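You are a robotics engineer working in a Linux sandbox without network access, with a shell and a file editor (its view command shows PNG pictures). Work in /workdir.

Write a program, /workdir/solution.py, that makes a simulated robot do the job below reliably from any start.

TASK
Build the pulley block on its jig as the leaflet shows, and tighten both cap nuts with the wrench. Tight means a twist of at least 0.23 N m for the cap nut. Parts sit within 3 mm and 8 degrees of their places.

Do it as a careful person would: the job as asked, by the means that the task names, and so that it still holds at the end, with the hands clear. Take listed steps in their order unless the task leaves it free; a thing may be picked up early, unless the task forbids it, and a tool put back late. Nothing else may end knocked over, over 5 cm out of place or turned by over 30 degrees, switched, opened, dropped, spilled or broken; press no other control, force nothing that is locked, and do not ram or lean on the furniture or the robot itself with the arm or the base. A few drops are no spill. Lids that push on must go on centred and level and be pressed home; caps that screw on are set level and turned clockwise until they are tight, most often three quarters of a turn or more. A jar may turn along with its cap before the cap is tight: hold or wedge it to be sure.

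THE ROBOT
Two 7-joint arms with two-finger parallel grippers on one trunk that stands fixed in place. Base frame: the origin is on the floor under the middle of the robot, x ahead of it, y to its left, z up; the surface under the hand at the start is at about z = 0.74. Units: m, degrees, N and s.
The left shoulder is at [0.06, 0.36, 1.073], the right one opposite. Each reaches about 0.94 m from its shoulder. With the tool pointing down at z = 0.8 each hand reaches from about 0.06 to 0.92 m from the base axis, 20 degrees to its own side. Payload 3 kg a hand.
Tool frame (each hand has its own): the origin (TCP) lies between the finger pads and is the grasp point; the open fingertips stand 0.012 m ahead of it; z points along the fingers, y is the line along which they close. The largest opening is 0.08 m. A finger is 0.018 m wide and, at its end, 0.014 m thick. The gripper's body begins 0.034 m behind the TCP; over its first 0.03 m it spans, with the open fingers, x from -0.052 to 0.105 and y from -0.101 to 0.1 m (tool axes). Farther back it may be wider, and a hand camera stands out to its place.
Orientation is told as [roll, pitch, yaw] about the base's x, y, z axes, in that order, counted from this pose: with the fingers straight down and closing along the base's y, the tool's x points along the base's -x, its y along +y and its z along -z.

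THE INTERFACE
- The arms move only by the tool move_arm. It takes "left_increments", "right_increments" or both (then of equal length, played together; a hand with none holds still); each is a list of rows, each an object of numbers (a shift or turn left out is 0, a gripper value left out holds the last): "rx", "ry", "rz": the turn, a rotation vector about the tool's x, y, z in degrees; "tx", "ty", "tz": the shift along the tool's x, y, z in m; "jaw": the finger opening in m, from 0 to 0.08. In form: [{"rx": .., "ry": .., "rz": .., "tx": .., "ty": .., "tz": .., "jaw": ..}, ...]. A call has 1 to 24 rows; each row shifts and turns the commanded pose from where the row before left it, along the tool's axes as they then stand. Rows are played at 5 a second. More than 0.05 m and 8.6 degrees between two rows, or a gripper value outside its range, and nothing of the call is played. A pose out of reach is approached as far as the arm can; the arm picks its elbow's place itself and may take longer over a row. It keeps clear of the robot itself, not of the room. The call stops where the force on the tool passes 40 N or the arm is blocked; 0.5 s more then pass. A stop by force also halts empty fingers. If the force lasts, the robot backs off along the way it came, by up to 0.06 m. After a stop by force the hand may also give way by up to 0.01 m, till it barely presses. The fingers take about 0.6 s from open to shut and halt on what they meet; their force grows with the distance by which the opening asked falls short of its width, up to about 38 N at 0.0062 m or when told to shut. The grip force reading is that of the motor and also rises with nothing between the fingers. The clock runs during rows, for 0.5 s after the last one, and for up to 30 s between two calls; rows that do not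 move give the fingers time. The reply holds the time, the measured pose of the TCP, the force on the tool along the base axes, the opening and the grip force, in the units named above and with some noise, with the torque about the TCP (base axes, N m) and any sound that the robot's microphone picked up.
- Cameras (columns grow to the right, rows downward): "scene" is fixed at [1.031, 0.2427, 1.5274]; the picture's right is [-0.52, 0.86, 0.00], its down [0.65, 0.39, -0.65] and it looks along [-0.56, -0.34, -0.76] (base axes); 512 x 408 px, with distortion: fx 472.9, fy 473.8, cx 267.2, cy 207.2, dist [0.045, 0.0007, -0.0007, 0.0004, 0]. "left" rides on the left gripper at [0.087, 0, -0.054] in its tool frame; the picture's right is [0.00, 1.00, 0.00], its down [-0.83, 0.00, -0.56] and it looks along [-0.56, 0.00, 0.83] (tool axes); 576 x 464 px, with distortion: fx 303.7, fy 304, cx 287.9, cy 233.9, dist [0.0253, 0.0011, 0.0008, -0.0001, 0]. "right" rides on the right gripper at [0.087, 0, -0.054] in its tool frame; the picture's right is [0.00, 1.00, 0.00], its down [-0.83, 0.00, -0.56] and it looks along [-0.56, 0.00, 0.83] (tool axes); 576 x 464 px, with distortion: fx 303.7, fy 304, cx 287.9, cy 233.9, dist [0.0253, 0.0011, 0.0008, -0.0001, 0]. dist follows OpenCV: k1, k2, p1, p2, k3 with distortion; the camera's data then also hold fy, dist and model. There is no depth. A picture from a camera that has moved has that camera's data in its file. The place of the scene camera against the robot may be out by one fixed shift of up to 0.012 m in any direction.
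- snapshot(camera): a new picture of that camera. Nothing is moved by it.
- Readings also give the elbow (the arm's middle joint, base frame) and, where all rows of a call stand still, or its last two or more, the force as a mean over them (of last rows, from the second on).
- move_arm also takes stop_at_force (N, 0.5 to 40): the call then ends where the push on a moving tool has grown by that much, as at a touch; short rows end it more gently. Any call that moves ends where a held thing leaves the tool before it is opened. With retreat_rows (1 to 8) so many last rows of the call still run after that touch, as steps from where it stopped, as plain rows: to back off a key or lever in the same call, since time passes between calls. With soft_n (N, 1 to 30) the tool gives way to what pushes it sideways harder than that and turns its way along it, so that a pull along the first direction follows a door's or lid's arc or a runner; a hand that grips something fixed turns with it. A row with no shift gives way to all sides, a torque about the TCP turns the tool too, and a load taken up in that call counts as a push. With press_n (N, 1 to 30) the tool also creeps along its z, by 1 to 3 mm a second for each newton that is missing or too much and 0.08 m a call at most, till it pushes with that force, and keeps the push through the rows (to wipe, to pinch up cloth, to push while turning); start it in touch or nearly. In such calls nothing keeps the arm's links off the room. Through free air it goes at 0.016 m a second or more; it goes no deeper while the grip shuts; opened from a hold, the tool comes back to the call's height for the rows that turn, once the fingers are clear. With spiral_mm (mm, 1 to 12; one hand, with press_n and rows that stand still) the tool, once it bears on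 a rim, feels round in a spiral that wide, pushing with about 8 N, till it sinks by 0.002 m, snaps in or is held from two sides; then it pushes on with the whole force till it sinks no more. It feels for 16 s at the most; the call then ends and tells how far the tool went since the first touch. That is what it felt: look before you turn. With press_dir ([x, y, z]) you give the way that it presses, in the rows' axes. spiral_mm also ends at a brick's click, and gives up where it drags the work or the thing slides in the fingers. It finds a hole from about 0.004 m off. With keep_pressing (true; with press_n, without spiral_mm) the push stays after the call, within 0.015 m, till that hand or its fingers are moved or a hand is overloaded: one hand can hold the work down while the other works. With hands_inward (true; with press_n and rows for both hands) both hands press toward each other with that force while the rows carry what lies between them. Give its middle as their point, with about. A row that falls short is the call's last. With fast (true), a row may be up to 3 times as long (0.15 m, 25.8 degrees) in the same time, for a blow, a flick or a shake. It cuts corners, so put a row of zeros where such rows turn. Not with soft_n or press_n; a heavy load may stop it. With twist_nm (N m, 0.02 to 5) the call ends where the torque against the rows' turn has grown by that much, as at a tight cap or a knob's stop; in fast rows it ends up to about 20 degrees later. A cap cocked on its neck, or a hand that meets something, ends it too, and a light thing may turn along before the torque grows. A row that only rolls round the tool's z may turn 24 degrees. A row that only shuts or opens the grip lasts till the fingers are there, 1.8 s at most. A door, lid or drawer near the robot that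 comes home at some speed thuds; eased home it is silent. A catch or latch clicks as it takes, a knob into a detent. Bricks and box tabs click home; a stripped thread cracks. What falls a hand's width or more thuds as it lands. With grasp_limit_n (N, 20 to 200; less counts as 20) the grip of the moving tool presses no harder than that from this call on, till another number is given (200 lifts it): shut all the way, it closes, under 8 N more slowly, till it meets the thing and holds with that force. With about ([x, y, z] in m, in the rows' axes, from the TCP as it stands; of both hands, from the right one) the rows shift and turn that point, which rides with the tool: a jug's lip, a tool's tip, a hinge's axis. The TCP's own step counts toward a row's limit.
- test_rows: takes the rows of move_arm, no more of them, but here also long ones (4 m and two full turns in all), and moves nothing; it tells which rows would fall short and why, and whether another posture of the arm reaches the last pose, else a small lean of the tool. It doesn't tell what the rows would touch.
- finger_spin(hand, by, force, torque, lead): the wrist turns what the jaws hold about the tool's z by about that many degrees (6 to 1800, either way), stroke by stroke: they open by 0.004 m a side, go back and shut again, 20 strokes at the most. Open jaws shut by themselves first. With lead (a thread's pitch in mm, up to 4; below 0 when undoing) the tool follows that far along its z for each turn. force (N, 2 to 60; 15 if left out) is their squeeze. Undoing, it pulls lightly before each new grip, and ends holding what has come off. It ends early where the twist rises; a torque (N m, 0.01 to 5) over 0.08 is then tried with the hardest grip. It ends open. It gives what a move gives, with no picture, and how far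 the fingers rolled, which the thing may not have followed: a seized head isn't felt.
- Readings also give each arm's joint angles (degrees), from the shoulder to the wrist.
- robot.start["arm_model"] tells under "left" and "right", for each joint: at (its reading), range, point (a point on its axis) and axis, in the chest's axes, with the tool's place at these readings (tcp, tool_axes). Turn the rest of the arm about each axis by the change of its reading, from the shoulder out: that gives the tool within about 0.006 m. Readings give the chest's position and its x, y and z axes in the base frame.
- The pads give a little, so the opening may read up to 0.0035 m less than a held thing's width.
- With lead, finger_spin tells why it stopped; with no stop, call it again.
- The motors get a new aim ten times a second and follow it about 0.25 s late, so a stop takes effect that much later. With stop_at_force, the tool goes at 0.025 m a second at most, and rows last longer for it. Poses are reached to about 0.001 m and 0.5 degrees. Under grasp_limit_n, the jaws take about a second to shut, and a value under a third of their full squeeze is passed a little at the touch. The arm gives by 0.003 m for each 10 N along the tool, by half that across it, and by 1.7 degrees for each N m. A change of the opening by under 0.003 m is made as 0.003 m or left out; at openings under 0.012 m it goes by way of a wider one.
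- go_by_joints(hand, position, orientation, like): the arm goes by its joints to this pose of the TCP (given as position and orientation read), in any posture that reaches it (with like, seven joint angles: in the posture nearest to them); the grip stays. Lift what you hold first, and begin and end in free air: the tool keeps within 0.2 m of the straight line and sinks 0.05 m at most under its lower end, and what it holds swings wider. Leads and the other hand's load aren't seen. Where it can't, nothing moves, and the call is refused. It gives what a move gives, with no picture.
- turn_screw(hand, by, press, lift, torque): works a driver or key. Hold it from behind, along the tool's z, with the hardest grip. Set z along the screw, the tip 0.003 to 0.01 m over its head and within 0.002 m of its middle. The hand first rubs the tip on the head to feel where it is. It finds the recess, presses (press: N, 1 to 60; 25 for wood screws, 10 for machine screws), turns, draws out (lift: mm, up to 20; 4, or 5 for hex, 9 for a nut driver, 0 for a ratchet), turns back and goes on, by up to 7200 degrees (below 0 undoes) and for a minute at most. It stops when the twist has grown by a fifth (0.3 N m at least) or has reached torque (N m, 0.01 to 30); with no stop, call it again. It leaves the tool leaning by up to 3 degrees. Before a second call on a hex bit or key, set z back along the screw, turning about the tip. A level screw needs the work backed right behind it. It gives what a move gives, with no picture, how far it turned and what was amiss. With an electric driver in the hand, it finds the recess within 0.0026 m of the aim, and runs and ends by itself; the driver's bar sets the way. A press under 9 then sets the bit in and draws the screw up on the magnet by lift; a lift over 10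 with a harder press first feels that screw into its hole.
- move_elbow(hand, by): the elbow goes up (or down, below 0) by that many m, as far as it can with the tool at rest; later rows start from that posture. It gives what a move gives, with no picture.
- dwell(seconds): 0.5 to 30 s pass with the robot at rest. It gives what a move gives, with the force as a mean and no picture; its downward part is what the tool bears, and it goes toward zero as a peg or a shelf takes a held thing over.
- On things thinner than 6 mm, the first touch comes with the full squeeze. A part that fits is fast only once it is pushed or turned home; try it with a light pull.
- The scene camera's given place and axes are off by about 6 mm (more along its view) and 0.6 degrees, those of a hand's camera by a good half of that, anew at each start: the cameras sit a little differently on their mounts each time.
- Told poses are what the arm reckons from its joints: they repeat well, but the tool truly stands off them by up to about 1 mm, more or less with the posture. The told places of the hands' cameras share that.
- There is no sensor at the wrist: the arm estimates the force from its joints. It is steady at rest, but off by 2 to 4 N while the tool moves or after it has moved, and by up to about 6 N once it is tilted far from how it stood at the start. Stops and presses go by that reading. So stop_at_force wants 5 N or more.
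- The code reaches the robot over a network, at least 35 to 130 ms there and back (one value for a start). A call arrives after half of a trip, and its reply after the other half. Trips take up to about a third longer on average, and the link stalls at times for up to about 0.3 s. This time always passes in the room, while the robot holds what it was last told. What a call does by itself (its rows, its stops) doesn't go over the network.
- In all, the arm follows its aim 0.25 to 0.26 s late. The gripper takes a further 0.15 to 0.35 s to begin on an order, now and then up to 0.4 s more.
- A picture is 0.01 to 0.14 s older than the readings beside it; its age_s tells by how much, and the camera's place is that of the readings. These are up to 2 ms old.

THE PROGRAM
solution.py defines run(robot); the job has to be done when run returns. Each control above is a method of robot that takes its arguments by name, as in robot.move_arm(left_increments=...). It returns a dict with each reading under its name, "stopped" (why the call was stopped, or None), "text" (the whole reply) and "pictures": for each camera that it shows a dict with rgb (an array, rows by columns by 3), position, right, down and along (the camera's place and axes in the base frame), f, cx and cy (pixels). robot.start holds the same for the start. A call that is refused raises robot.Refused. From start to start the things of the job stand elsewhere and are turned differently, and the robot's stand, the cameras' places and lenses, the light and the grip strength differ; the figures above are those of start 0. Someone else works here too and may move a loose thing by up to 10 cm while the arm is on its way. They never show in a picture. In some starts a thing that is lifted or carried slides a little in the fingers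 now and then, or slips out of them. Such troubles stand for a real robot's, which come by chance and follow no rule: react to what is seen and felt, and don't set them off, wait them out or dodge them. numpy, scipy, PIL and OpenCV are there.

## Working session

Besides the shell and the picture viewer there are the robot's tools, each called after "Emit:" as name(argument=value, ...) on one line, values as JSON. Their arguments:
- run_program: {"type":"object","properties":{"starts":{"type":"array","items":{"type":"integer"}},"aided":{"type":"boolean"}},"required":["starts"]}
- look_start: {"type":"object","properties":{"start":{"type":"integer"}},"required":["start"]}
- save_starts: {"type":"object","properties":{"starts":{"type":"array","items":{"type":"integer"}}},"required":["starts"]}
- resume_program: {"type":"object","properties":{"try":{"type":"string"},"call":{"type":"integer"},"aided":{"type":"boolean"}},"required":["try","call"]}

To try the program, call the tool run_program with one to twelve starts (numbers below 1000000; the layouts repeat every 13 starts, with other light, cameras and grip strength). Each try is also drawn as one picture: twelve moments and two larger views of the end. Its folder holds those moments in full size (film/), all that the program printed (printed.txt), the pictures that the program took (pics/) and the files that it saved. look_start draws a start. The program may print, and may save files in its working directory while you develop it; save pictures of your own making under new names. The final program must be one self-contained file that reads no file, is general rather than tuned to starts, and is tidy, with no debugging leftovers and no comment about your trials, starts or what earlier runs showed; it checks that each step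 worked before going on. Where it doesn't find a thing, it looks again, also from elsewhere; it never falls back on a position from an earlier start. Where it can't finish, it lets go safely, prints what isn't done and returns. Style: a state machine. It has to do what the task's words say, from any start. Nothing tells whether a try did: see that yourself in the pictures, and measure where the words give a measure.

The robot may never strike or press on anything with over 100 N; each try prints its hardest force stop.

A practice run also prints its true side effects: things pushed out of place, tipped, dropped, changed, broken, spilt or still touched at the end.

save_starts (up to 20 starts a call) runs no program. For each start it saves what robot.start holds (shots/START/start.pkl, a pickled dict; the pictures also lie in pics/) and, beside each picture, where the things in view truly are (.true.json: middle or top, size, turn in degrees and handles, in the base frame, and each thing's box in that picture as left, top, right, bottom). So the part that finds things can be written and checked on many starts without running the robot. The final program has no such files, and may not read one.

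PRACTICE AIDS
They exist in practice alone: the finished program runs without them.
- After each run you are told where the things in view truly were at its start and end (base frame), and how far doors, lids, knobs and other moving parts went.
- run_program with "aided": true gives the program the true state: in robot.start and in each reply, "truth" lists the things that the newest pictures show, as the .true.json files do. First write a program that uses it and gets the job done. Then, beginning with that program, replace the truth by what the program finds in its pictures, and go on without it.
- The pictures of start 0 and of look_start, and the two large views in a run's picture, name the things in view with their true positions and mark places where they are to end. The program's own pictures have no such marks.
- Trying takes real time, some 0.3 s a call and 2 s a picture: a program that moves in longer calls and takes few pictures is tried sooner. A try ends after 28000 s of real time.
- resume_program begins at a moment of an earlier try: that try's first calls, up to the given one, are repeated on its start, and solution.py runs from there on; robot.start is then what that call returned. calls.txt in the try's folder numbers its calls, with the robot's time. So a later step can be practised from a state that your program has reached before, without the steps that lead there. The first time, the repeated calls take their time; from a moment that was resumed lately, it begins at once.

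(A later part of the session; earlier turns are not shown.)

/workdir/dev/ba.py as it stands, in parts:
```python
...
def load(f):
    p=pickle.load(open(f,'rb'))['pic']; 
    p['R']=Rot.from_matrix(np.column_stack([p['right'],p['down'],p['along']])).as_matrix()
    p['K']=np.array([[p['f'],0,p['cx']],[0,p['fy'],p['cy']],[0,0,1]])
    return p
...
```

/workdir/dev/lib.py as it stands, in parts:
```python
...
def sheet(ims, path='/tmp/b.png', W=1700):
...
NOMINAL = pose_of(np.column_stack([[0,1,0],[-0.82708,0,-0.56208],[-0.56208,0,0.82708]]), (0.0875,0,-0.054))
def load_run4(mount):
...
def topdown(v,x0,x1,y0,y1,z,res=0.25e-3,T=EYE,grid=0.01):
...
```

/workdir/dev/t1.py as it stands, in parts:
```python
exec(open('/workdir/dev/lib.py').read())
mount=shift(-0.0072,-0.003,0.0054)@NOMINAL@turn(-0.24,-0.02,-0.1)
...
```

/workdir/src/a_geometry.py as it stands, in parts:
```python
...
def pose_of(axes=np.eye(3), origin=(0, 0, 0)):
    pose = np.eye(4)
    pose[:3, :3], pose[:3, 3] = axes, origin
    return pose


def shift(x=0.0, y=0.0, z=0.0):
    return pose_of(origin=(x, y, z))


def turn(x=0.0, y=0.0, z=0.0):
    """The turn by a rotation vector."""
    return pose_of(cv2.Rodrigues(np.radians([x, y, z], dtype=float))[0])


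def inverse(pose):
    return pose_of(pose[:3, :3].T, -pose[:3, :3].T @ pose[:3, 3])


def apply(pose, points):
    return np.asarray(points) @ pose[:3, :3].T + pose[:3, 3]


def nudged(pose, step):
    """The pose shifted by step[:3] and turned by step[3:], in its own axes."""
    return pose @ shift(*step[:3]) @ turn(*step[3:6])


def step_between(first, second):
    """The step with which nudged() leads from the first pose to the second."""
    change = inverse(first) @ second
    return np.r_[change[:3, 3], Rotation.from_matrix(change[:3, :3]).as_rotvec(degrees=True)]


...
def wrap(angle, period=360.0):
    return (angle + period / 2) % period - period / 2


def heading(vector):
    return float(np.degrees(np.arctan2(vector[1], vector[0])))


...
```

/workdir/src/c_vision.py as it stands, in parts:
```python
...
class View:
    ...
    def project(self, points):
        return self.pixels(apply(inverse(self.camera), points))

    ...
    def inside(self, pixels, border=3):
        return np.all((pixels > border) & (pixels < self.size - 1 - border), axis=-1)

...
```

View /tmp/b.png

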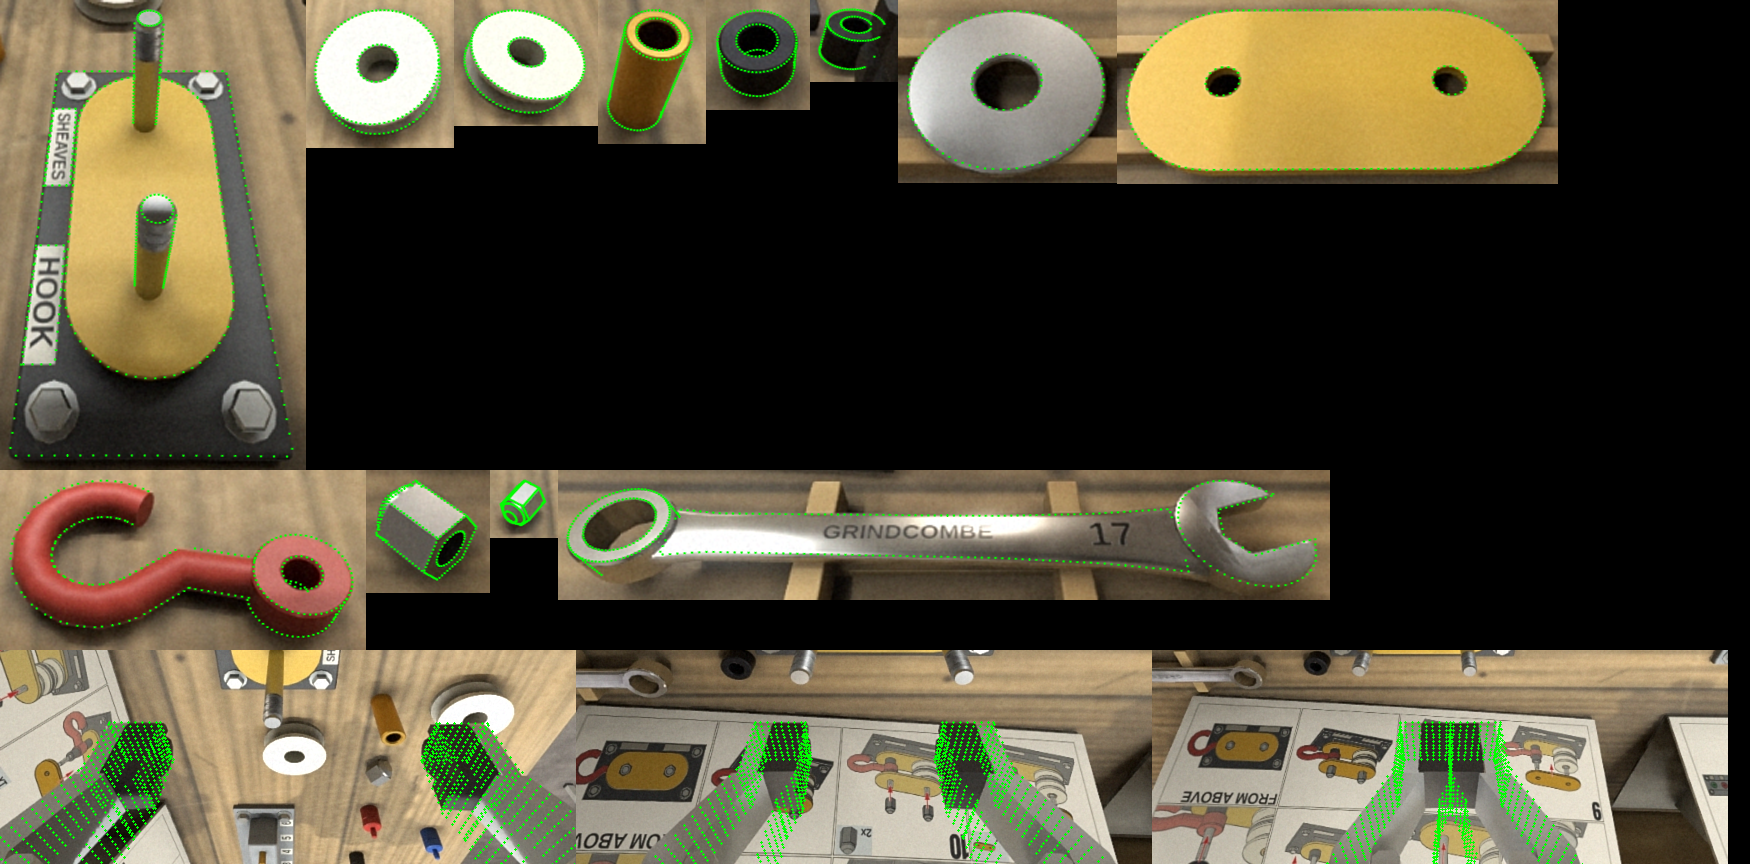

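```bash
cd /workdir; cat > dev/base2.py <<'EOF'
import pickle, time
DOWN = pose_of(np.diag([-1., 1., -1.]))
def TP(x,y,z,yaw=0,tilt=0): return shift(x,y,z)@turn(z=yaw)@DOWN@turn(y=tilt)
class Bot:
    def __init__(s, robot):
        s.r = robot; s.last = robot.start; s.cmd={h:s.pose(h) for h in ('left','right')}; s.out=open('log.txt','w'); s.k=0
    def log(s,*a): print(*a,file=s.out,flush=True)
    def pose(s, h):
        return pose_of(Rotation.from_euler('xyz',s.last[h+'_orientation'],degrees=True).as_matrix()@DOWN[:3,:3], s.last[h+'_position'])
    def rows(s, h, T, step=0.045, ang=8.0):
        A=s.cmd[h]; d=step_between(A,T)
        n = int(max(1, np.ceil(np.linalg.norm(d[:3])/step), np.ceil(np.linalg.norm(d[3:])/ang)))
        P=[nudged(A,d*i/n) for i in range(n+1)]
        return [dict(zip(('tx','ty','tz','rx','ry','rz'),map(float,step_between(a,b)))) for a,b in zip(P,P[1:])]
    def call(s, name, **kw):
        s.last = getattr(s.r, name)(**kw)
        return s.last
    def note(s,h,tag):
        l=s.last; s.log(tag,'t',l['time_s'],l[h+'_position'],l[h+'_orientation'],'F',l[h+'_wrist_force'],'T',l[h+'_ft_torque'],'w',l[h+'_width'],l[h+'_grasp_force'],'STOP '+str(l['stopped']) if l['stopped'] else '', [x for x in l['text'].split('\n') if not x.startswith(('left','right','chest','time_s'))])
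    def move(s, h, T, step=0.045, ang=8.0, jaw=None, still=2, **kw):
        rows = s.rows(h, T, step, ang)+[{} for _ in range(still)]
        if jaw is not None: rows[0]['jaw'] = jaw
        s.cmd[h]=T
        for i in range(0, len(rows), 24):
            s.call('move_arm', **{h+'_increments': rows[i:i+24]}, **kw)
            if s.last['stopped']: s.cmd[h]=s.pose(h); s.note(h,'stopped'); break
        return s.last
    def jaw(s,h,w,**kw):
        return s.call('move_arm',**{h+'_increments':[{'jaw':w},{},{}]},**kw)
    def snap(s, cam, name=None):
        name=name or 'p%02d'%s.k; s.k+=1
        r=s.r.snapshot(camera=cam); pic=r['pictures'][cam]
        pickle.dump(dict(pic=pic, rd={k: v for k, v in s.last.items() if k != 'pictures'}, hand=cam, truth=r.get('truth')), open(name+'.pkl', 'wb'))
        s.truth=r.get('truth')
        return pic
EOF
cat > dev/e5.py <<'EOF'
def run(robot):
    b=Bot(robot); h='right'; Z=0.74; H=0.88
    b.move('left',TP(0.3,0.45,1.1)); b.move(h,TP(0.55,-0.12,1.08))
    S=(0.6754,-0.1301); K=(0.6034,-0.1303)
    def pick(tag,x,y,z,yaw,w):
        b.move(h,TP(x,y,H,yaw),jaw=min(0.08,w+0.02)); b.move(h,TP(x,y,z,yaw),step=0.03); b.jaw(h,0.0); b.note(h,tag+' grip'); b.move(h,TP(x,y,H,yaw))
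    def put(tag,xy,ztop,zend,yaw,w):
        b.move(h,TP(*xy,H,yaw)); b.move(h,TP(*xy,ztop+0.004,yaw),still=3); b.snap(h); b.note(h,tag+' over')
        b.move(h,TP(*xy,zend,yaw),step=0.004,stop_at_force=7,still=0); b.note(h,tag+' down')
        if b.pose(h)[2,3]>zend+0.004:
            b.call('move_arm',**{h+'_increments':[{}]*3},press_n=8,spiral_mm=3); b.note(h,tag+' spiral'); b.cmd[h]=b.pose(h)
            b.move(h,shift(z=zend-b.cmd[h][2,3])@b.cmd[h],step=0.004,stop_at_force=7,still=0); b.note(h,tag+' down2')
        b.jaw(h,min(0.08,w+0.012)); b.move(h,TP(*xy,H,yaw)); b.snap(h)
    pick('sleeve',0.7436,-0.0458,Z+0.032,0,0.018); put('sleeve',S,Z+0.0794+0.032,Z+0.024+0.032,0,0.018)
    pick('sheave',0.7469,0.0239,Z+0.019,0,0.057); put('sheave',S,Z+0.0794+0.019,Z+0.048,0,0.057)
    pick('disc',0.450,0.0327,Z+0.0145,0,0.057); put('disc',S,Z+0.0794+0.0045,Z+0.055,0,0.057)
    pick('sheave2',0.7972,-0.1174,Z+0.017,0,0.057); put('sheave2',S,Z+0.0794+0.017,Z+0.044+0.017,0,0.057)
    pick('collar',0.4475,-0.1147,Z+0.014,0,0.022); put('collar',K,Z+0.0794+0.014,Z+0.048,0,0.022)
    pick('hook',0.5669,-0.0121,Z+0.014,-101,0.027); put('hook',K,Z+0.0794+0.014,Z+0.036+0.014,0,0.027)
    pick('collar2',0.5396,-0.1839,Z+0.014,-90,0.022); put('collar2',K,Z+0.0794+0.014,Z+0.049+0.014,0,0.022)
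    pick('plate',0.3394,0.0352,Z+0.0145,0,0.058); put('plate',(0.6394,-0.1302),Z+0.0794+0.0045,Z+0.061+0.0045,0.1,0.058)
    b.move(h,TP(0.6394,-0.1302,0.92,-90)); b.snap(h); b.snap('scene')
EOF
cat > dev/mk.sh <<'EOF'
#!/bin/bash
cd /workdir; cat src/a_geometry.py dev/base2.py dev/$1.py > solution.py
EOF
chmod +x dev/mk.sh; dev/mk.sh e5
```

```text
(no output)
```

Emit:
run_program(starts=[0], aided=true)

```text
start 0: the program ran to its end; ended at 147 s after 93 calls; force stops 1, the hardest at 40 N; side effects: none; picture: runs/006_start0/film.png
truly, at the start (base frame, m): long axle sleeve middle [0.744, -0.045, 0.758], turned -119.0 degrees; nylon sheave middle [0.797, -0.117, 0.748], turned 146.0 degrees; short collar middle [0.448, -0.115, 0.746], turned 88.0 degrees; nylon sheave middle [0.747, 0.024, 0.748], turned -42.0 degrees; short collar middle [0.54, -0.184, 0.746], turned -81.0 degrees; divider disc middle [0.451, 0.032, 0.751], turned -180.0 degrees; cheek plate middle [0.34, 0.035, 0.752], turned 180.0 degrees; lifting hook middle [0.577, 0.025, 0.747], turned 79.0 degrees; cap nut middle [0.505, 0.093, 0.748], turned -44.0 degrees; cap nut middle [0.832, -0.033, 0.748], turned 145.0 degrees; leaflet middle [0.606, -0.341, 0.873], turned 175.0 degrees; wrench middle [0.385, -0.19, 0.755], turned -180.0 degrees; ignition lead boot middle [0.565, -0.563, 0.747], turned 180.0 degrees; ignition lead boot middle [0.625, -0.563, 0.747], turned 180.0 degrees
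truly, at the end (base frame, m): long axle sleeve middle [0.676, -0.13, 0.782], turned -118.0 degrees; nylon sheave middle [0.676, -0.129, 0.792], turned 146.0 degrees; short collar middle [0.604, -0.13, 0.77], turned 87.0 degrees; nylon sheave middle [0.675, -0.13, 0.772], turned -42.0 degrees; divider disc middle [0.676, -0.129, 0.782], turned -180.0 degrees; cheek plate middle [0.64, -0.131, 0.804], turned -180.0 degrees; lifting hook middle [0.566, -0.128, 0.78], turned -179.0 degrees; cap nut middle [0.505, 0.093, 0.748], turned -44.0 degrees; cap nut middle [0.832, -0.033, 0.748], turned 145.0 degrees; leaflet middle [0.606, -0.341, 0.873], turned 175.0 degrees; wrench middle [0.385, -0.19, 0.755], turned -180.0 degrees; red dripper middle [0.92, -0.03, 0.754], turned 180.0 degrees; blue dripper middle [0.97, 0.05, 0.754], turned 180.0 degrees; blanking cap middle [1.04, -0.03, 0.75], turned 180.0 degrees
```

```bash
cd /workdir; cut -c1-420 runs/006_start0/log.txt; cat > dev/show.py <<'EOF'
exec(open('/workdir/dev/lib.py').read())
run=sys.argv[1]; f=float(sys.argv[2]); ims=[]
names=sys.argv[3:] or [x.split('/')[-1][:-4] for x in sorted(glob.glob(f'/workdir/runs/{run}*/p*.pkl'))]
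for n in names:
    d=pickle.load(open(glob.glob(f'/workdir/runs/{run}*/{n}.pkl')[0],'rb')); im=np.ascontiguousarray(d['pic']['rgb'][::-1,::-1] if d['hand']!='scene' else d['pic']['rgb'])
    if d['hand']!='scene': im=im[:330,100:476]
    im=cv2.resize(im,None,fx=f,fy=f,interpolation=cv2.INTER_AREA); cv2.putText(im,n,(3,14),0,0.5,(0,255,0)); ims.append(im)
sheet(ims,W=1510)
EOF
python dev/show.py 006 0.66
```

```text
sleeve grip t 10.3 [0.7445, -0.0456, 0.7718] [0.0, -0.1, -0.1] F [-0.1, 0.1, 1.4] T [-0.04, 0.01, 0.03] w 0.0173 38.1  []
sleeve over t 14.8 [0.6762, -0.1303, 0.8547] [0.0, -0.1, -0.1] F [0.1, 0.4, 0.9] T [-0.04, -0.16, -0.01] w 0.0173 38.0  []
sleeve down t 18.5 [0.6766, -0.1302, 0.7955] [0.0, -0.1, -0.1] F [-0.8, -0.1, 0.8] T [-0.06, -0.2, 0.05] w 0.0173 38.2  []
sheave grip t 26.9 [0.748, 0.0237, 0.7578] [0.1, 0.1, -0.1] F [-0.5, -0.7, 2.2] T [0.05, -0.13, 0.0] w 0.0536 38.0  []
sheave over t 31.7 [0.6767, -0.1298, 0.8415] [0.1, 0.1, -0.1] F [0.0, 0.5, 0.9] T [-0.03, -0.13, 0.04] w 0.0536 37.9  []
sheave down t 35.1 [0.6761, -0.13, 0.7865] [0.1, 0.1, -0.1] F [0.6, 0.6, 0.5] T [0.02, -0.02, 0.0] w 0.0536 37.9  []
disc grip t 44.8 [0.4506, 0.0333, 0.753] [0.1, 0.1, -0.1] F [0.0, 0.0, 1.2] T [0.06, 0.01, -0.03] w 0.0559 38.3  []
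disc over t 50.4 [0.6761, -0.13, 0.8266] [0.1, 0.1, -0.1] F [0.1, 0.1, 0.1] T [0.06, -0.31, 0.0] w 0.0559 37.7  []
disc down t 52.8 [0.6765, -0.1293, 0.7935] [0.1, 0.1, -0.1] F [0.3, 0.9, 1.2] T [-0.12, -0.04, -0.04] w 0.0559 38.1  []
sheave2 grip t 61.0 [0.7978, -0.1173, 0.7553] [0.1, 0.1, -0.1] F [-0.4, 0.7, 0.6] T [0.02, -0.1, -0.04] w 0.0548 37.5  []
sheave2 over t 65.6 [0.676, -0.1304, 0.8387] [0.1, 0.1, -0.1] F [0.4, -0.2, 0.6] T [0.04, -0.04, -0.14] w 0.0548 37.5  []
sheave2 down t 68.2 [0.676, -0.1297, 0.7997] [0.1, 0.1, -0.1] F [-0.2, -0.3, 0.5] T [0.05, -0.13, -0.02] w 0.0548 38.1  []
stopped t 75.4 [0.4468, -0.1149, 0.7526] [0.0, 0.5, 0.0] F [-0.6, 0.7, 1.2] T [0.02, -0.19, -0.08] w 0.0418 0.5 STOP stopped in row 7 (right hand): the force on the tool passed its limit at 40 N (the readings are from after the stop); the commanded pose is now the measured one ['stops so far: 1, the hardest at 40 N', 'stopped in row 7 (right hand): the force on the tool passed its limit at 40 N (the readings are from
collar grip t 77.0 [0.447, -0.1151, 0.7525] [0.0, 0.5, -0.1] F [-0.1, 0.6, 1.2] T [0.01, -0.1, -0.09] w 0.021 37.7  ['stops so far: 1, the hardest at 40 N']
collar over t 81.7 [0.6037, -0.1304, 0.8378] [0.0, 0.0, -0.1] F [-0.3, 0.3, 0.4] T [0.06, -0.17, -0.08] w 0.021 37.3  ['stops so far: 1, the hardest at 40 N']
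collar down t 85.0 [0.6032, -0.1302, 0.7889] [-0.1, 0.0, -0.1] F [-0.6, 0.4, 1.8] T [-0.03, -0.06, 0.14] w 0.021 38.1  ['stops so far: 1, the hardest at 40 N']
hook grip t 95.2 [0.5679, -0.0122, 0.7544] [0.3, -0.1, -100.9] F [-0.2, -0.6, 1.9] T [0.02, -0.13, 0.02] w 0.0264 38.3  ['stops so far: 1, the hardest at 40 N']
hook over t 101.9 [0.6037, -0.1303, 0.8383] [-0.2, -0.1, 0.0] F [0.1, -0.4, 0.4] T [0.08, -0.13, -0.03] w 0.0264 38.2  ['stops so far: 1, the hardest at 40 N']
hook down t 105.0 [0.6041, -0.1305, 0.7904] [-0.2, -0.1, -0.1] F [-0.3, 0.6, 0.3] T [-0.03, -0.23, 0.0] w 0.0264 37.7  ['stops so far: 1, the hardest at 40 N']
collar2 grip t 115.0 [0.5402, -0.1841, 0.7539] [0.1, -0.1, -90.1] F [0.1, 0.7, 1.0] T [-0.01, -0.13, 0.0] w 0.0207 38.3  ['stops so far: 1, the hardest at 40 N']
collar2 over t 121.3 [0.6038, -0.1306, 0.8377] [-0.1, -0.3, -0.3] F [0.5, -0.1, 0.1] T [0.17, -0.03, -0.11] w 0.0207 37.9  ['stops so far: 1, the hardest at 40 N']
collar2 down t 123.8 [0.6042, -0.13, 0.8044] [-0.1, -0.3, -0.4] F [-0.4, -0.5, 3.5] T [-0.02, -0.04, -0.06] w 0.0207 38.0  ['stops so far: 1, the hardest at 40 N']
plate grip t 132.5 [0.3402, 0.0351, 0.7543] [-0.1, 0.0, 0.0] F [-0.8, -0.5, 1.8] T [0.01, 0.01, 0.06] w 0.0574 37.6  ['stops so far: 1, the hardest at 40 N']
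plate over t 138.3 [0.6404, -0.131, 0.8283] [-0.2, 0.0, 0.0] F [-0.8, -0.3, -0.4] T [0.13, -0.14, -0.07] w 0.0574 37.7  ['stops so far: 1, the hardest at 40 N']
plate down t 140.1 [0.6402, -0.1308, 0.8067] [-0.2, 0.0, 0.0] F [-0.4, 0.6, 2.0] T [-0.11, -0.04, 0.12] w 0.0574 38.1  ['stops so far: 1, the hardest at 40 N']
```

View /tmp/b.png

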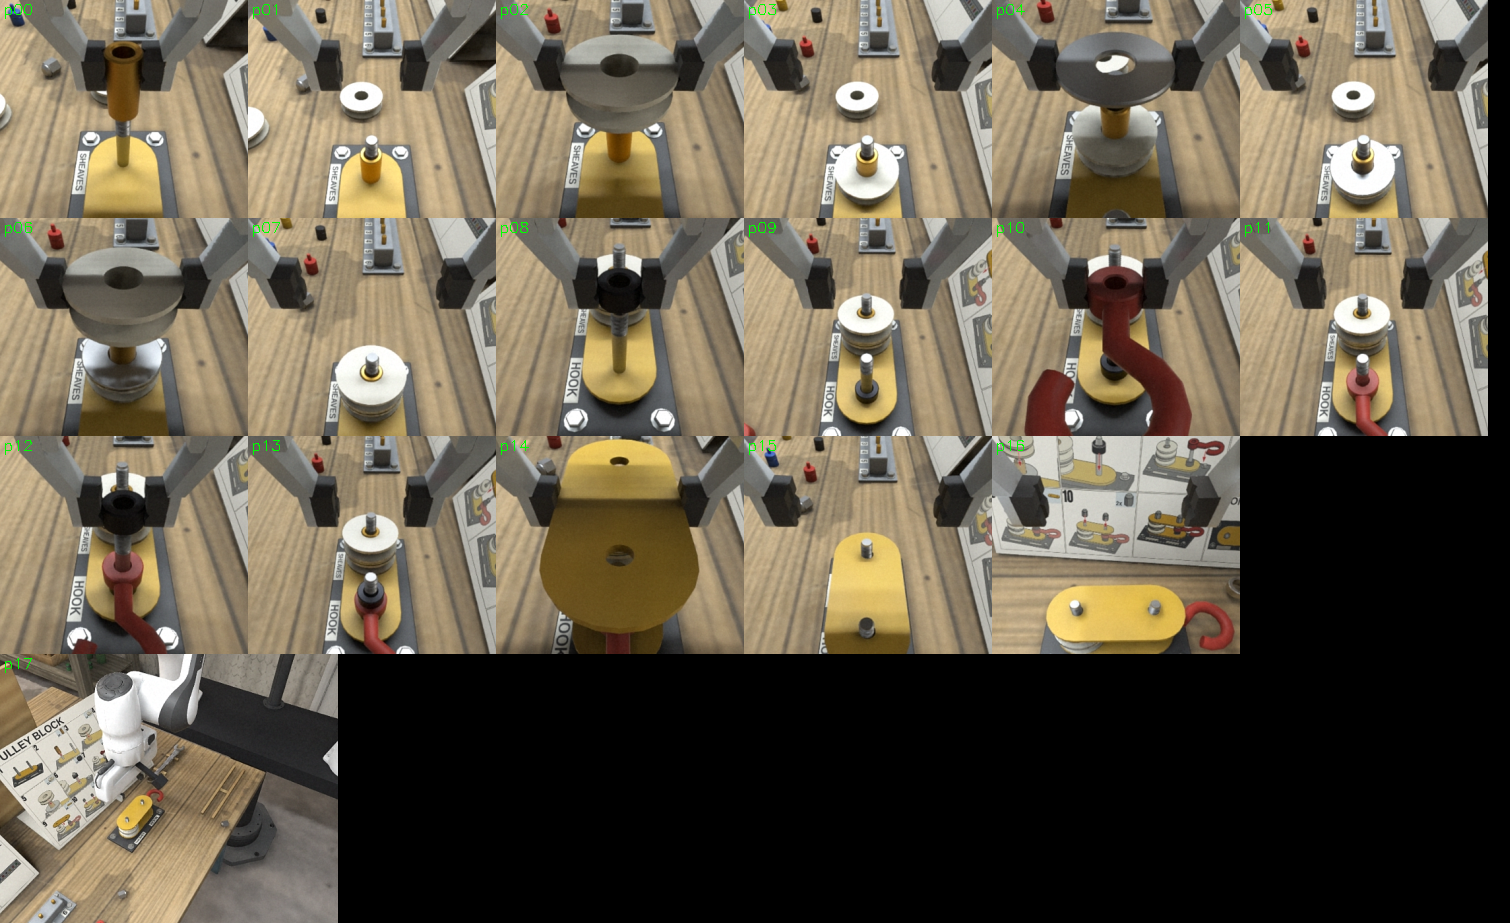

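```bash
cd /workdir; tail -n 4 runs/006_start0/calls.txt | cut -c1-200; cat > dev/e6.py <<'EOF'
def run(robot):
    b=Bot(robot); h='right'; Z=0.74; H=0.90
    S=(0.6754,-0.1301); K=(0.6034,-0.1303)
    nut=shift(0.5046,0.0934,0.7485)@turn(z=46.5)@turn(x=90)@shift(z=-0.0105)
    c=apply(nut,[0,0,0.00845+0.005])
    G=TP(c[0],c[1],0.7565,-43.5,45)
    b.move(h,shift(z=0.14)@G,jaw=0.04); b.move(h,shift(z=0.02)@G); b.snap(h); b.move(h,G,step=0.004,stop_at_force=8); b.jaw(h,0.0); b.note(h,'grip'); b.snap(h)
    held=inverse(b.pose(h))@nut; held[1,3]=0
    b.move(h,shift(z=0.14)@G); b.note(h,'lift'); b.snap(h)
    best=min((shift(*K,Z+0.0794)@turn(z=a)@inverse(held) for a in range(0,360,2)),key=lambda T:abs(wrap(heading(T[:,0]*[1,1,0,0])-110)))
    b.log(best)
    b.move(h,shift(z=0.05)@best); b.move(h,shift(z=0.004)@best,step=0.01,still=3)
    err=best[:2,3]-b.pose(h)[:2,3]; b.note(h,'over'); b.snap(h)
    b.move(h,shift(z=-0.010)@best,step=0.001,stop_at_force=6,still=0); b.note(h,'down'); b.snap(h); b.log('nut',(b.pose(h)@held)[:3,3],[t for t in b.truth if 'nut' in t['name']])
    b.jaw(h,0.032); b.call('dwell',seconds=1); b.snap(h); b.log([t for t in b.truth if 'nut' in t['name']])
    b.move(h,b.cmd[h]@shift(z=-0.05),step=0.02); b.move(h,TP(*K,0.87,-70)); b.snap(h); b.log([t for t in b.truth if 'nut' in t['name']])
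EOF
dev/mk.sh e6
```

```text
90 143.2 s snapshot
91 146.6 s move_arm
92 146.6 s snapshot
93 146.7 s snapshot
```

Emit:
resume_program(try="006_start0", call=91, aided=true)

```text
start 0: the program ran to its end; ended at 172 s after 19 calls; force stops 1, the hardest at 40 N; side effects: none; picture: runs/007_start0/film.png
truly, at the start (base frame, m): long axle sleeve middle [0.744, -0.045, 0.758], turned -119.0 degrees; nylon sheave middle [0.797, -0.117, 0.748], turned 146.0 degrees; short collar middle [0.448, -0.115, 0.746], turned 88.0 degrees; nylon sheave middle [0.747, 0.024, 0.748], turned -42.0 degrees; short collar middle [0.54, -0.184, 0.746], turned -81.0 degrees; divider disc middle [0.451, 0.032, 0.751], turned -180.0 degrees; cheek plate middle [0.34, 0.035, 0.752], turned 180.0 degrees; lifting hook middle [0.577, 0.025, 0.747], turned 79.0 degrees; cap nut middle [0.505, 0.093, 0.748], turned -44.0 degrees; cap nut middle [0.832, -0.033, 0.748], turned 145.0 degrees; leaflet middle [0.606, -0.341, 0.873], turned 175.0 degrees; wrench middle [0.385, -0.19, 0.755], turned -180.0 degrees; ignition lead boot middle [0.565, -0.563, 0.747], turned 180.0 degrees; ignition lead boot middle [0.625, -0.563, 0.747], turned 180.0 degrees
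truly, at the end (base frame, m): long axle sleeve middle [0.676, -0.13, 0.782], turned -118.0 degrees; nylon sheave middle [0.676, -0.129, 0.792], turned 146.0 degrees; short collar middle [0.604, -0.13, 0.77], turned 87.0 degrees; nylon sheave middle [0.675, -0.13, 0.772], turned -42.0 degrees; divider disc middle [0.676, -0.129, 0.782], turned -180.0 degrees; cheek plate middle [0.64, -0.131, 0.804], turned -180.0 degrees; lifting hook middle [0.566, -0.128, 0.78], turned -179.0 degrees; cap nut middle [0.604, -0.13, 0.824], turned 112.0 degrees; cap nut middle [0.832, -0.033, 0.748], turned 145.0 degrees; leaflet middle [0.606, -0.341, 0.873], turned 175.0 degrees; wrench middle [0.385, -0.19, 0.755], turned -180.0 degrees; red dripper middle [0.92, -0.03, 0.754], turned 180.0 degrees; blue dripper middle [0.97, 0.05, 0.754], turned 180.0 degrees
```

```bash
cd /workdir; cut -c1-620 runs/007_start0/log.txt; python dev/show.py 007 0.9
```

```text
grip t 154.6 [0.5061, 0.0905, 0.7558] [-0.4, 45.1, -43.9] F [1.8, 0.2, 1.0] T [0.05, -0.16, 0.03] w 0.0187 37.8  ['stops so far: 1, the hardest at 40 N']
lift t 156.4 [0.5059, 0.0907, 0.8957] [-0.4, 45.1, -43.9] F [0.6, 0.3, -0.2] T [0.02, -0.16, -0.15] w 0.0187 38.1  ['stops so far: 1, the hardest at 40 N']
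[[-0.23763581  0.9413647   0.2395031   0.60091286]
 [ 0.66730715  0.3373846  -0.66398253 -0.12344241]
 [-0.70585437  0.00203611 -0.70835405  0.83298649]
 [ 0.          0.          0.          1.        ]]
over t 162.1 [0.601, -0.1239, 0.8367] [-0.3, -44.9, -70.1] F [-2.3, 0.1, 1.6] T [0.28, -0.2, 0.2] w 0.0187 37.9  ['stops so far: 1, the hardest at 40 N']
stopped t 165.1 [0.6019, -0.1231, 0.8268] [-0.2, -44.9, -70.2] F [-1.9, 1.1, 2.1] T [0.09, -0.12, 0.26] w 0.0187 38.3 STOP stopped in row 12 (right hand): the force on the tool changed by as much as was asked; the commanded pose now lies on the row's line, as far along as the tool got ['stops so far: 1, the hardest at 40 N', "stopped in row 12 (right hand): the force on the tool changed by as much as was asked; the commanded pose now lies on the row's line, as far along as the tool got"]
down t 165.1 [0.6019, -0.1231, 0.8268] [-0.2, -44.9, -70.2] F [-1.9, 1.1, 2.1] T [0.09, -0.12, 0.26] w 0.0187 38.3 STOP stopped in row 12 (right hand): the force on the tool changed by as much as was asked; the commanded pose now lies on the row's line, as far along as the tool got ['stops so far: 1, the hardest at 40 N', "stopped in row 12 (right hand): the force on the tool changed by as much as was asked; the commanded pose now lies on the row's line, as far along as the tool got"]
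nut [ 0.60432253 -0.12998107  0.81321371] [{'name': 'cap nut', 'centre': [0.604, -0.13, 0.824], 'size': [0.017, 0.02, 0.021], 'yaw': 112.0, 'tilt': 0, 'foot_top_z': [0.814, 0.835]}, {'name': 'cap nut', 'centre': [0.832, -0.033, 0.748], 'size': [0.017, 0.02, 0.021], 'yaw': 145.0, 'tilt': 90, 'foot_top_z': [0.74, 0.757]}]
[{'name': 'cap nut', 'centre': [0.604, -0.13, 0.824], 'size': [0.017, 0.02, 0.021], 'yaw': 112.0, 'tilt': 0, 'foot_top_z': [0.814, 0.835]}, {'name': 'cap nut', 'centre': [0.832, -0.033, 0.748], 'size': [0.017, 0.02, 0.021], 'yaw': 145.0, 'tilt': 90, 'foot_top_z': [0.74, 0.757]}]
[{'name': 'cap nut', 'centre': [0.604, -0.13, 0.824], 'size': [0.017, 0.02, 0.021], 'yaw': 112.0, 'tilt': 0, 'foot_top_z': [0.814, 0.835]}, {'name': 'cap nut', 'centre': [0.832, -0.033, 0.748], 'size': [0.017, 0.02, 0.021], 'yaw': 145.0, 'tilt': 90, 'foot_top_z': [0.74, 0.757]}]
```

View /tmp/b.png

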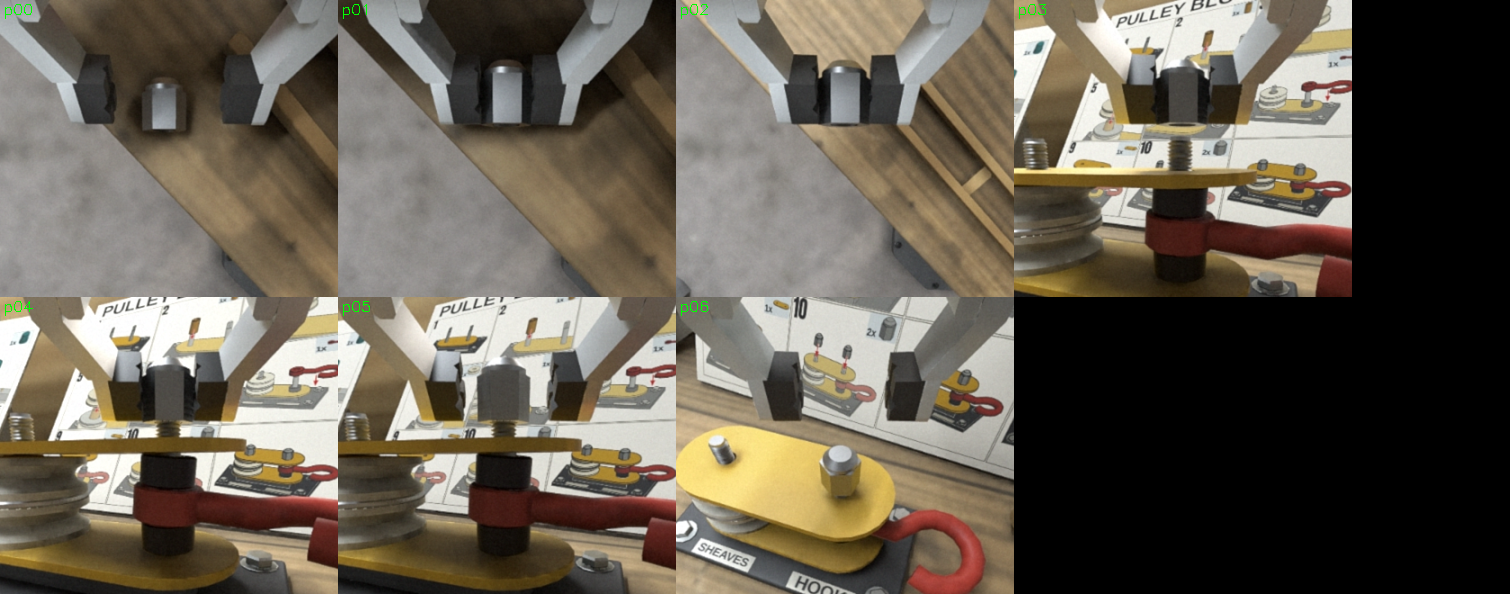

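```bash
cd /workdir; tail -n 3 runs/007_start0/calls.txt | cut -c1-200; cat > dev/e7.py <<'EOF'
def run(robot):
    b=Bot(robot); h='right'; Z=0.74; H=0.90
    S=(0.6754,-0.1301); K=(0.6034,-0.1303)
    def T(): b.snap(h); b.log([(t['name'],t['centre'],t['yaw'],t['tilt']) for t in b.truth if 'nut' in t['name'] or 'plate' in t['name'] or 'hook' in t['name']])
    b.move(h,TP(*K,0.85,-38),jaw=0.03); b.move(h,TP(*K,0.828,-38),step=0.005); b.note(h,'at'); T()
    for i in range(7):
        b.call('finger_spin',hand=h,by=400,force=15,torque=0.05,lead=1.5); b.note(h,'spin'); T()
EOF
dev/mk.sh e7
```

```text
108 169.8 s move_arm
109 172.0 s move_arm
110 172.1 s snapshot
```

Emit:
resume_program(try="007_start0", call=109, aided=true)

```text
start 0: the program ran to its end; ended at 445 s after 17 calls; force stops 0; side effects: none; picture: runs/008_start0/film.png
truly, at the start (base frame, m): long axle sleeve middle [0.744, -0.045, 0.758], turned -119.0 degrees; nylon sheave middle [0.797, -0.117, 0.748], turned 146.0 degrees; short collar middle [0.448, -0.115, 0.746], turned 88.0 degrees; nylon sheave middle [0.747, 0.024, 0.748], turned -42.0 degrees; short collar middle [0.54, -0.184, 0.746], turned -81.0 degrees; divider disc middle [0.451, 0.032, 0.751], turned -180.0 degrees; cheek plate middle [0.34, 0.035, 0.752], turned 180.0 degrees; lifting hook middle [0.577, 0.025, 0.747], turned 79.0 degrees; cap nut middle [0.505, 0.093, 0.748], turned -44.0 degrees; cap nut middle [0.832, -0.033, 0.748], turned 145.0 degrees; leaflet middle [0.606, -0.341, 0.873], turned 175.0 degrees; wrench middle [0.385, -0.19, 0.755], turned -180.0 degrees; ignition lead boot middle [0.565, -0.563, 0.747], turned 180.0 degrees; ignition lead boot middle [0.625, -0.563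, 0.747], turned 180.0 degrees
truly, at the end (base frame, m): nylon sheave middle [0.676, -0.129, 0.792], turned 146.0 degrees; short collar middle [0.604, -0.13, 0.77], turned 88.0 degrees; nylon sheave middle [0.675, -0.13, 0.772], turned -42.0 degrees; divider disc middle [0.676, -0.129, 0.782], turned -180.0 degrees; cheek plate middle [0.641, -0.13, 0.803], turned 180.0 degrees; lifting hook middle [0.566, -0.128, 0.782], turned -178.0 degrees; cap nut middle [0.604, -0.13, 0.815], turned 140.0 degrees; cap nut middle [0.832, -0.033, 0.748], turned 145.0 degrees; leaflet middle [0.606, -0.341, 0.873], turned 175.0 degrees; wrench middle [0.385, -0.19, 0.755], turned -180.0 degrees; red dripper middle [0.92, -0.03, 0.754], turned 180.0 degrees
```

```bash
cd /workdir; cut -c1-520 runs/008_start0/log.txt; python dev/show.py 008 0.8
```

```text
at t 175.9 [0.6036, -0.1307, 0.8286] [-0.2, 0.0, -38.0] F [-0.2, 0.5, 0.0] T [-0.09, -0.21, -0.06] w 0.0316 0.1  ['stops so far: 1, the hardest at 40 N']
[('cheek plate', [0.64, -0.131, 0.804], -180.0, 1), ('lifting hook', [0.566, -0.128, 0.78], -179.0, 4), ('cap nut', [0.604, -0.13, 0.824], 112.0, 0), ('cap nut', [0.832, -0.033, 0.748], 145.0, 90)]
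spin t 209.8 [0.6042, -0.1308, 0.8268] [-0.4, -0.1, -77.8] F [-0.4, 0.2, 1.4] T [-0.01, -0.07, -0.06] w 0.0278 0.1  ['stops so far: 1, the hardest at 40 N', 'fingers rolled: 400.0', 'strokes: 3']
[('cheek plate', [0.64, -0.131, 0.804], -180.0, 1), ('lifting hook', [0.566, -0.128, 0.78], -179.0, 4), ('cap nut', [0.604, -0.13, 0.823], 72.0, 0), ('cap nut', [0.832, -0.033, 0.748], 145.0, 90)]
spin t 269.0 [0.6041, -0.1303, 0.8253] [0.1, 0.4, 61.5] F [-0.3, -0.4, 1.5] T [0.11, -0.02, -0.12] w 0.0278 0.2  ['stops so far: 1, the hardest at 40 N', 'fingers rolled: 400.0', 'strokes: 8']
[('cheek plate', [0.64, -0.131, 0.804], -180.0, 1), ('lifting hook', [0.566, -0.128, 0.78], -179.0, 4), ('cap nut', [0.604, -0.13, 0.821], 32.0, 0), ('cap nut', [0.832, -0.033, 0.748], 145.0, 90)]
spin t 312.8 [0.604, -0.1301, 0.8244] [-0.2, 0.8, 22.5] F [-0.2, 0.1, 1.0] T [0.09, -0.09, -0.05] w 0.0278 0.1  ['stops so far: 1, the hardest at 40 N', 'fingers rolled: 400.0', 'strokes: 6']
[('cheek plate', [0.64, -0.131, 0.804], -180.0, 1), ('lifting hook', [0.566, -0.128, 0.78], -179.0, 4), ('cap nut', [0.604, -0.13, 0.819], -7.0, 0), ('cap nut', [0.832, -0.033, 0.748], 145.0, 90)]
spin t 346.4 [0.6043, -0.1302, 0.8236] [-0.7, 0.5, -18.1] F [0.0, -0.9, 0.8] T [0.03, -0.14, -0.11] w 0.0278 0.0  ['stops so far: 1, the hardest at 40 N', 'fingers rolled: 400.0', 'strokes: 4']
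[('cheek plate', [0.64, -0.131, 0.804], -180.0, 1), ('lifting hook', [0.566, -0.128, 0.78], -179.0, 4), ('cap nut', [0.604, -0.13, 0.818], -48.0, 0), ('cap nut', [0.832, -0.033, 0.748], 145.0, 90)]
spin t 406.8 [0.6045, -0.1307, 0.8226] [0.4, 0.6, 122.6] F [0.2, -0.9, 0.4] T [0.14, -0.13, 0.03] w 0.0278 0.0  ['stops so far: 1, the hardest at 40 N', 'fingers rolled: 400.0', 'strokes: 8']
[('cheek plate', [0.641, -0.13, 0.803], 180.0, 0), ('lifting hook', [0.566, -0.128, 0.782], -179.0, 1), ('cap nut', [0.604, -0.13, 0.816], -87.0, 0), ('cap nut', [0.832, -0.033, 0.748], 145.0, 90)]
spin t 433.4 [0.6049, -0.1304, 0.8221] [-0.5, 0.1, -8.7] F [-1.1, -0.7, 0.9] T [0.08, -0.23, -0.01] w 0.0278 0.1 STOP the twist at the wrist rose to the torque asked for ['stops so far: 1, the hardest at 40 N', 'fingers rolled: 123.0', 'strokes: 5', 'stopped: the twist at the wrist rose to the torque asked for']
[('cheek plate', [0.641, -0.13, 0.803], 180.0, 0), ('lifting hook', [0.566, -0.128, 0.782], -178.0, 0), ('cap nut', [0.604, -0.13, 0.815], 141.0, 0), ('cap nut', [0.832, -0.033, 0.748], 145.0, 90)]
spin t 445.1 [0.6049, -0.1305, 0.8221] [-0.4, 0.0, -9.8] F [-0.6, 0.3, 0.5] T [0.03, -0.16, -0.03] w 0.0267 0.0 STOP the twist at the wrist rose to the torque asked for ['stops so far: 1, the hardest at 40 N', 'fingers rolled: 1.0', 'strokes: 2', 'stopped: the twist at the wrist rose to the torque asked for']
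[('cheek plate', [0.641, -0.13, 0.803], 180.0, 0), ('lifting hook', [0.566, -0.128, 0.782], -178.0, 0), ('cap nut', [0.604, -0.13, 0.815], 140.0, 0), ('cap nut', [0.832, -0.033, 0.748], 145.0, 90)]
```

View /tmp/b.png

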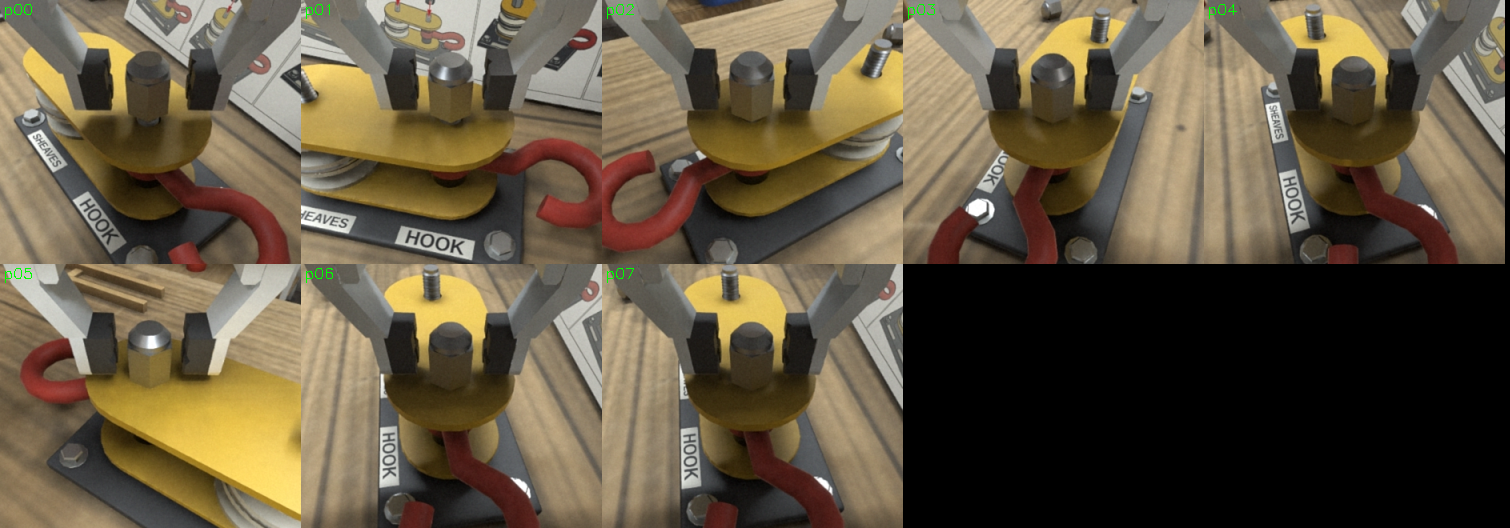

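```bash
cd /workdir; cat > dev/t2.py <<'EOF'
exec(open('/workdir/dev/lib.py').read())
mount=shift(-0.0072,-0.003,0.0054)@NOMINAL@turn(-0.24,-0.02,-0.1)
V=load_run4(mount)
W=shift(.4774,-.1896,.7549)@turn(z=179.8)@turn(y=1.2)
ims=[]
for i in (21,22,23,24,25,26,27,28):
    p=V[i].project(W[:3,3])
    if V[i].inside(p,20): ims.append(topdown(V[i],-0.018,0.024,-0.018,0.018,0.006,res=0.12e-3,T=W,grid=0)); print(i,apply(inverse(W),V[i].camera[:3,3]))
sheet(ims,W=1410)
EOF
python dev/t2.py
cat > dev/t3.py <<'EOF'
exec(open('/workdir/dev/lib.py').read())
for s in range(13):
    T={}
    for f in glob.glob(f'shots/{s}/pics/*.true.json'):
        for t in json.load(open(f))['things']: T[(t['name'],tuple(t['centre']))]=t
    w=[t for t in T.values() if t['name']=='wrench']; l=[t for t in T.values() if t['name']=='leaflet']
    if not w: print(s,'no wrench'); continue
    w=w[0]; l=min(l,key=lambda t:np.hypot(*(np.array(t['centre'])-w['centre'])[:2]))
    Wp=shift(*w['centre'])@turn(z=w['yaw'])@shift(-0.093); L=shift(*l['centre'][:2],0.74)@turn(z=l['yaw'])@shift(y=-0.0965)
    ends=apply(inverse(Wp)@L,[[-.21,0,0],[.21,0,0]])
    print(s,w['centre'],w['yaw'],l['yaw'],'leaflet foot in wrench frame',(ends[:,:2]*1000).round().tolist())
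EOF
python dev/t3.py
```

```text
21 [ 0.1076 -0.072   0.0959]
22 [ 0.0319 -0.154   0.094 ]
23 [ 0.0078 -0.0794  0.1146]
24 [ 0.0978 -0.0795  0.1156]
28 [ 0.1736 -0.036   0.1971]
0 [0.385, -0.19, 0.755] -180.0 175.0 leaflet foot in wrench frame [[-346.0, 73.0], [73.0, 37.0]]
1 [0.385, -0.19, 0.755] -180.0 -177.0 leaflet foot in wrench frame [[-233.0, 73.0], [187.0, 95.0]]
2 [0.385, -0.09, 0.755] -180.0 -174.0 leaflet foot in wrench frame [[-228.0, 63.0], [190.0, 107.0]]
3 [0.335, -0.04, 0.755] -180.0 -174.0 leaflet foot in wrench frame [[-200.0, 46.0], [218.0, 90.0]]Traceback (most recent call last):
  File "/workdir/dev/t3.py", line 8, in <module>
    w=w[0]; l=min(l,key=lambda t:np.hypot(*(np.array(t['centre'])-w['centre'])[:2]))
              ~~~^^^^^^^^^^^^^^^^^^^^^^^^^^^^^^^^^^^^^^^^^^^^^^^^^^^^^^^^^^^^^^^^^^^
ValueError: min() iterable argument is empty
```

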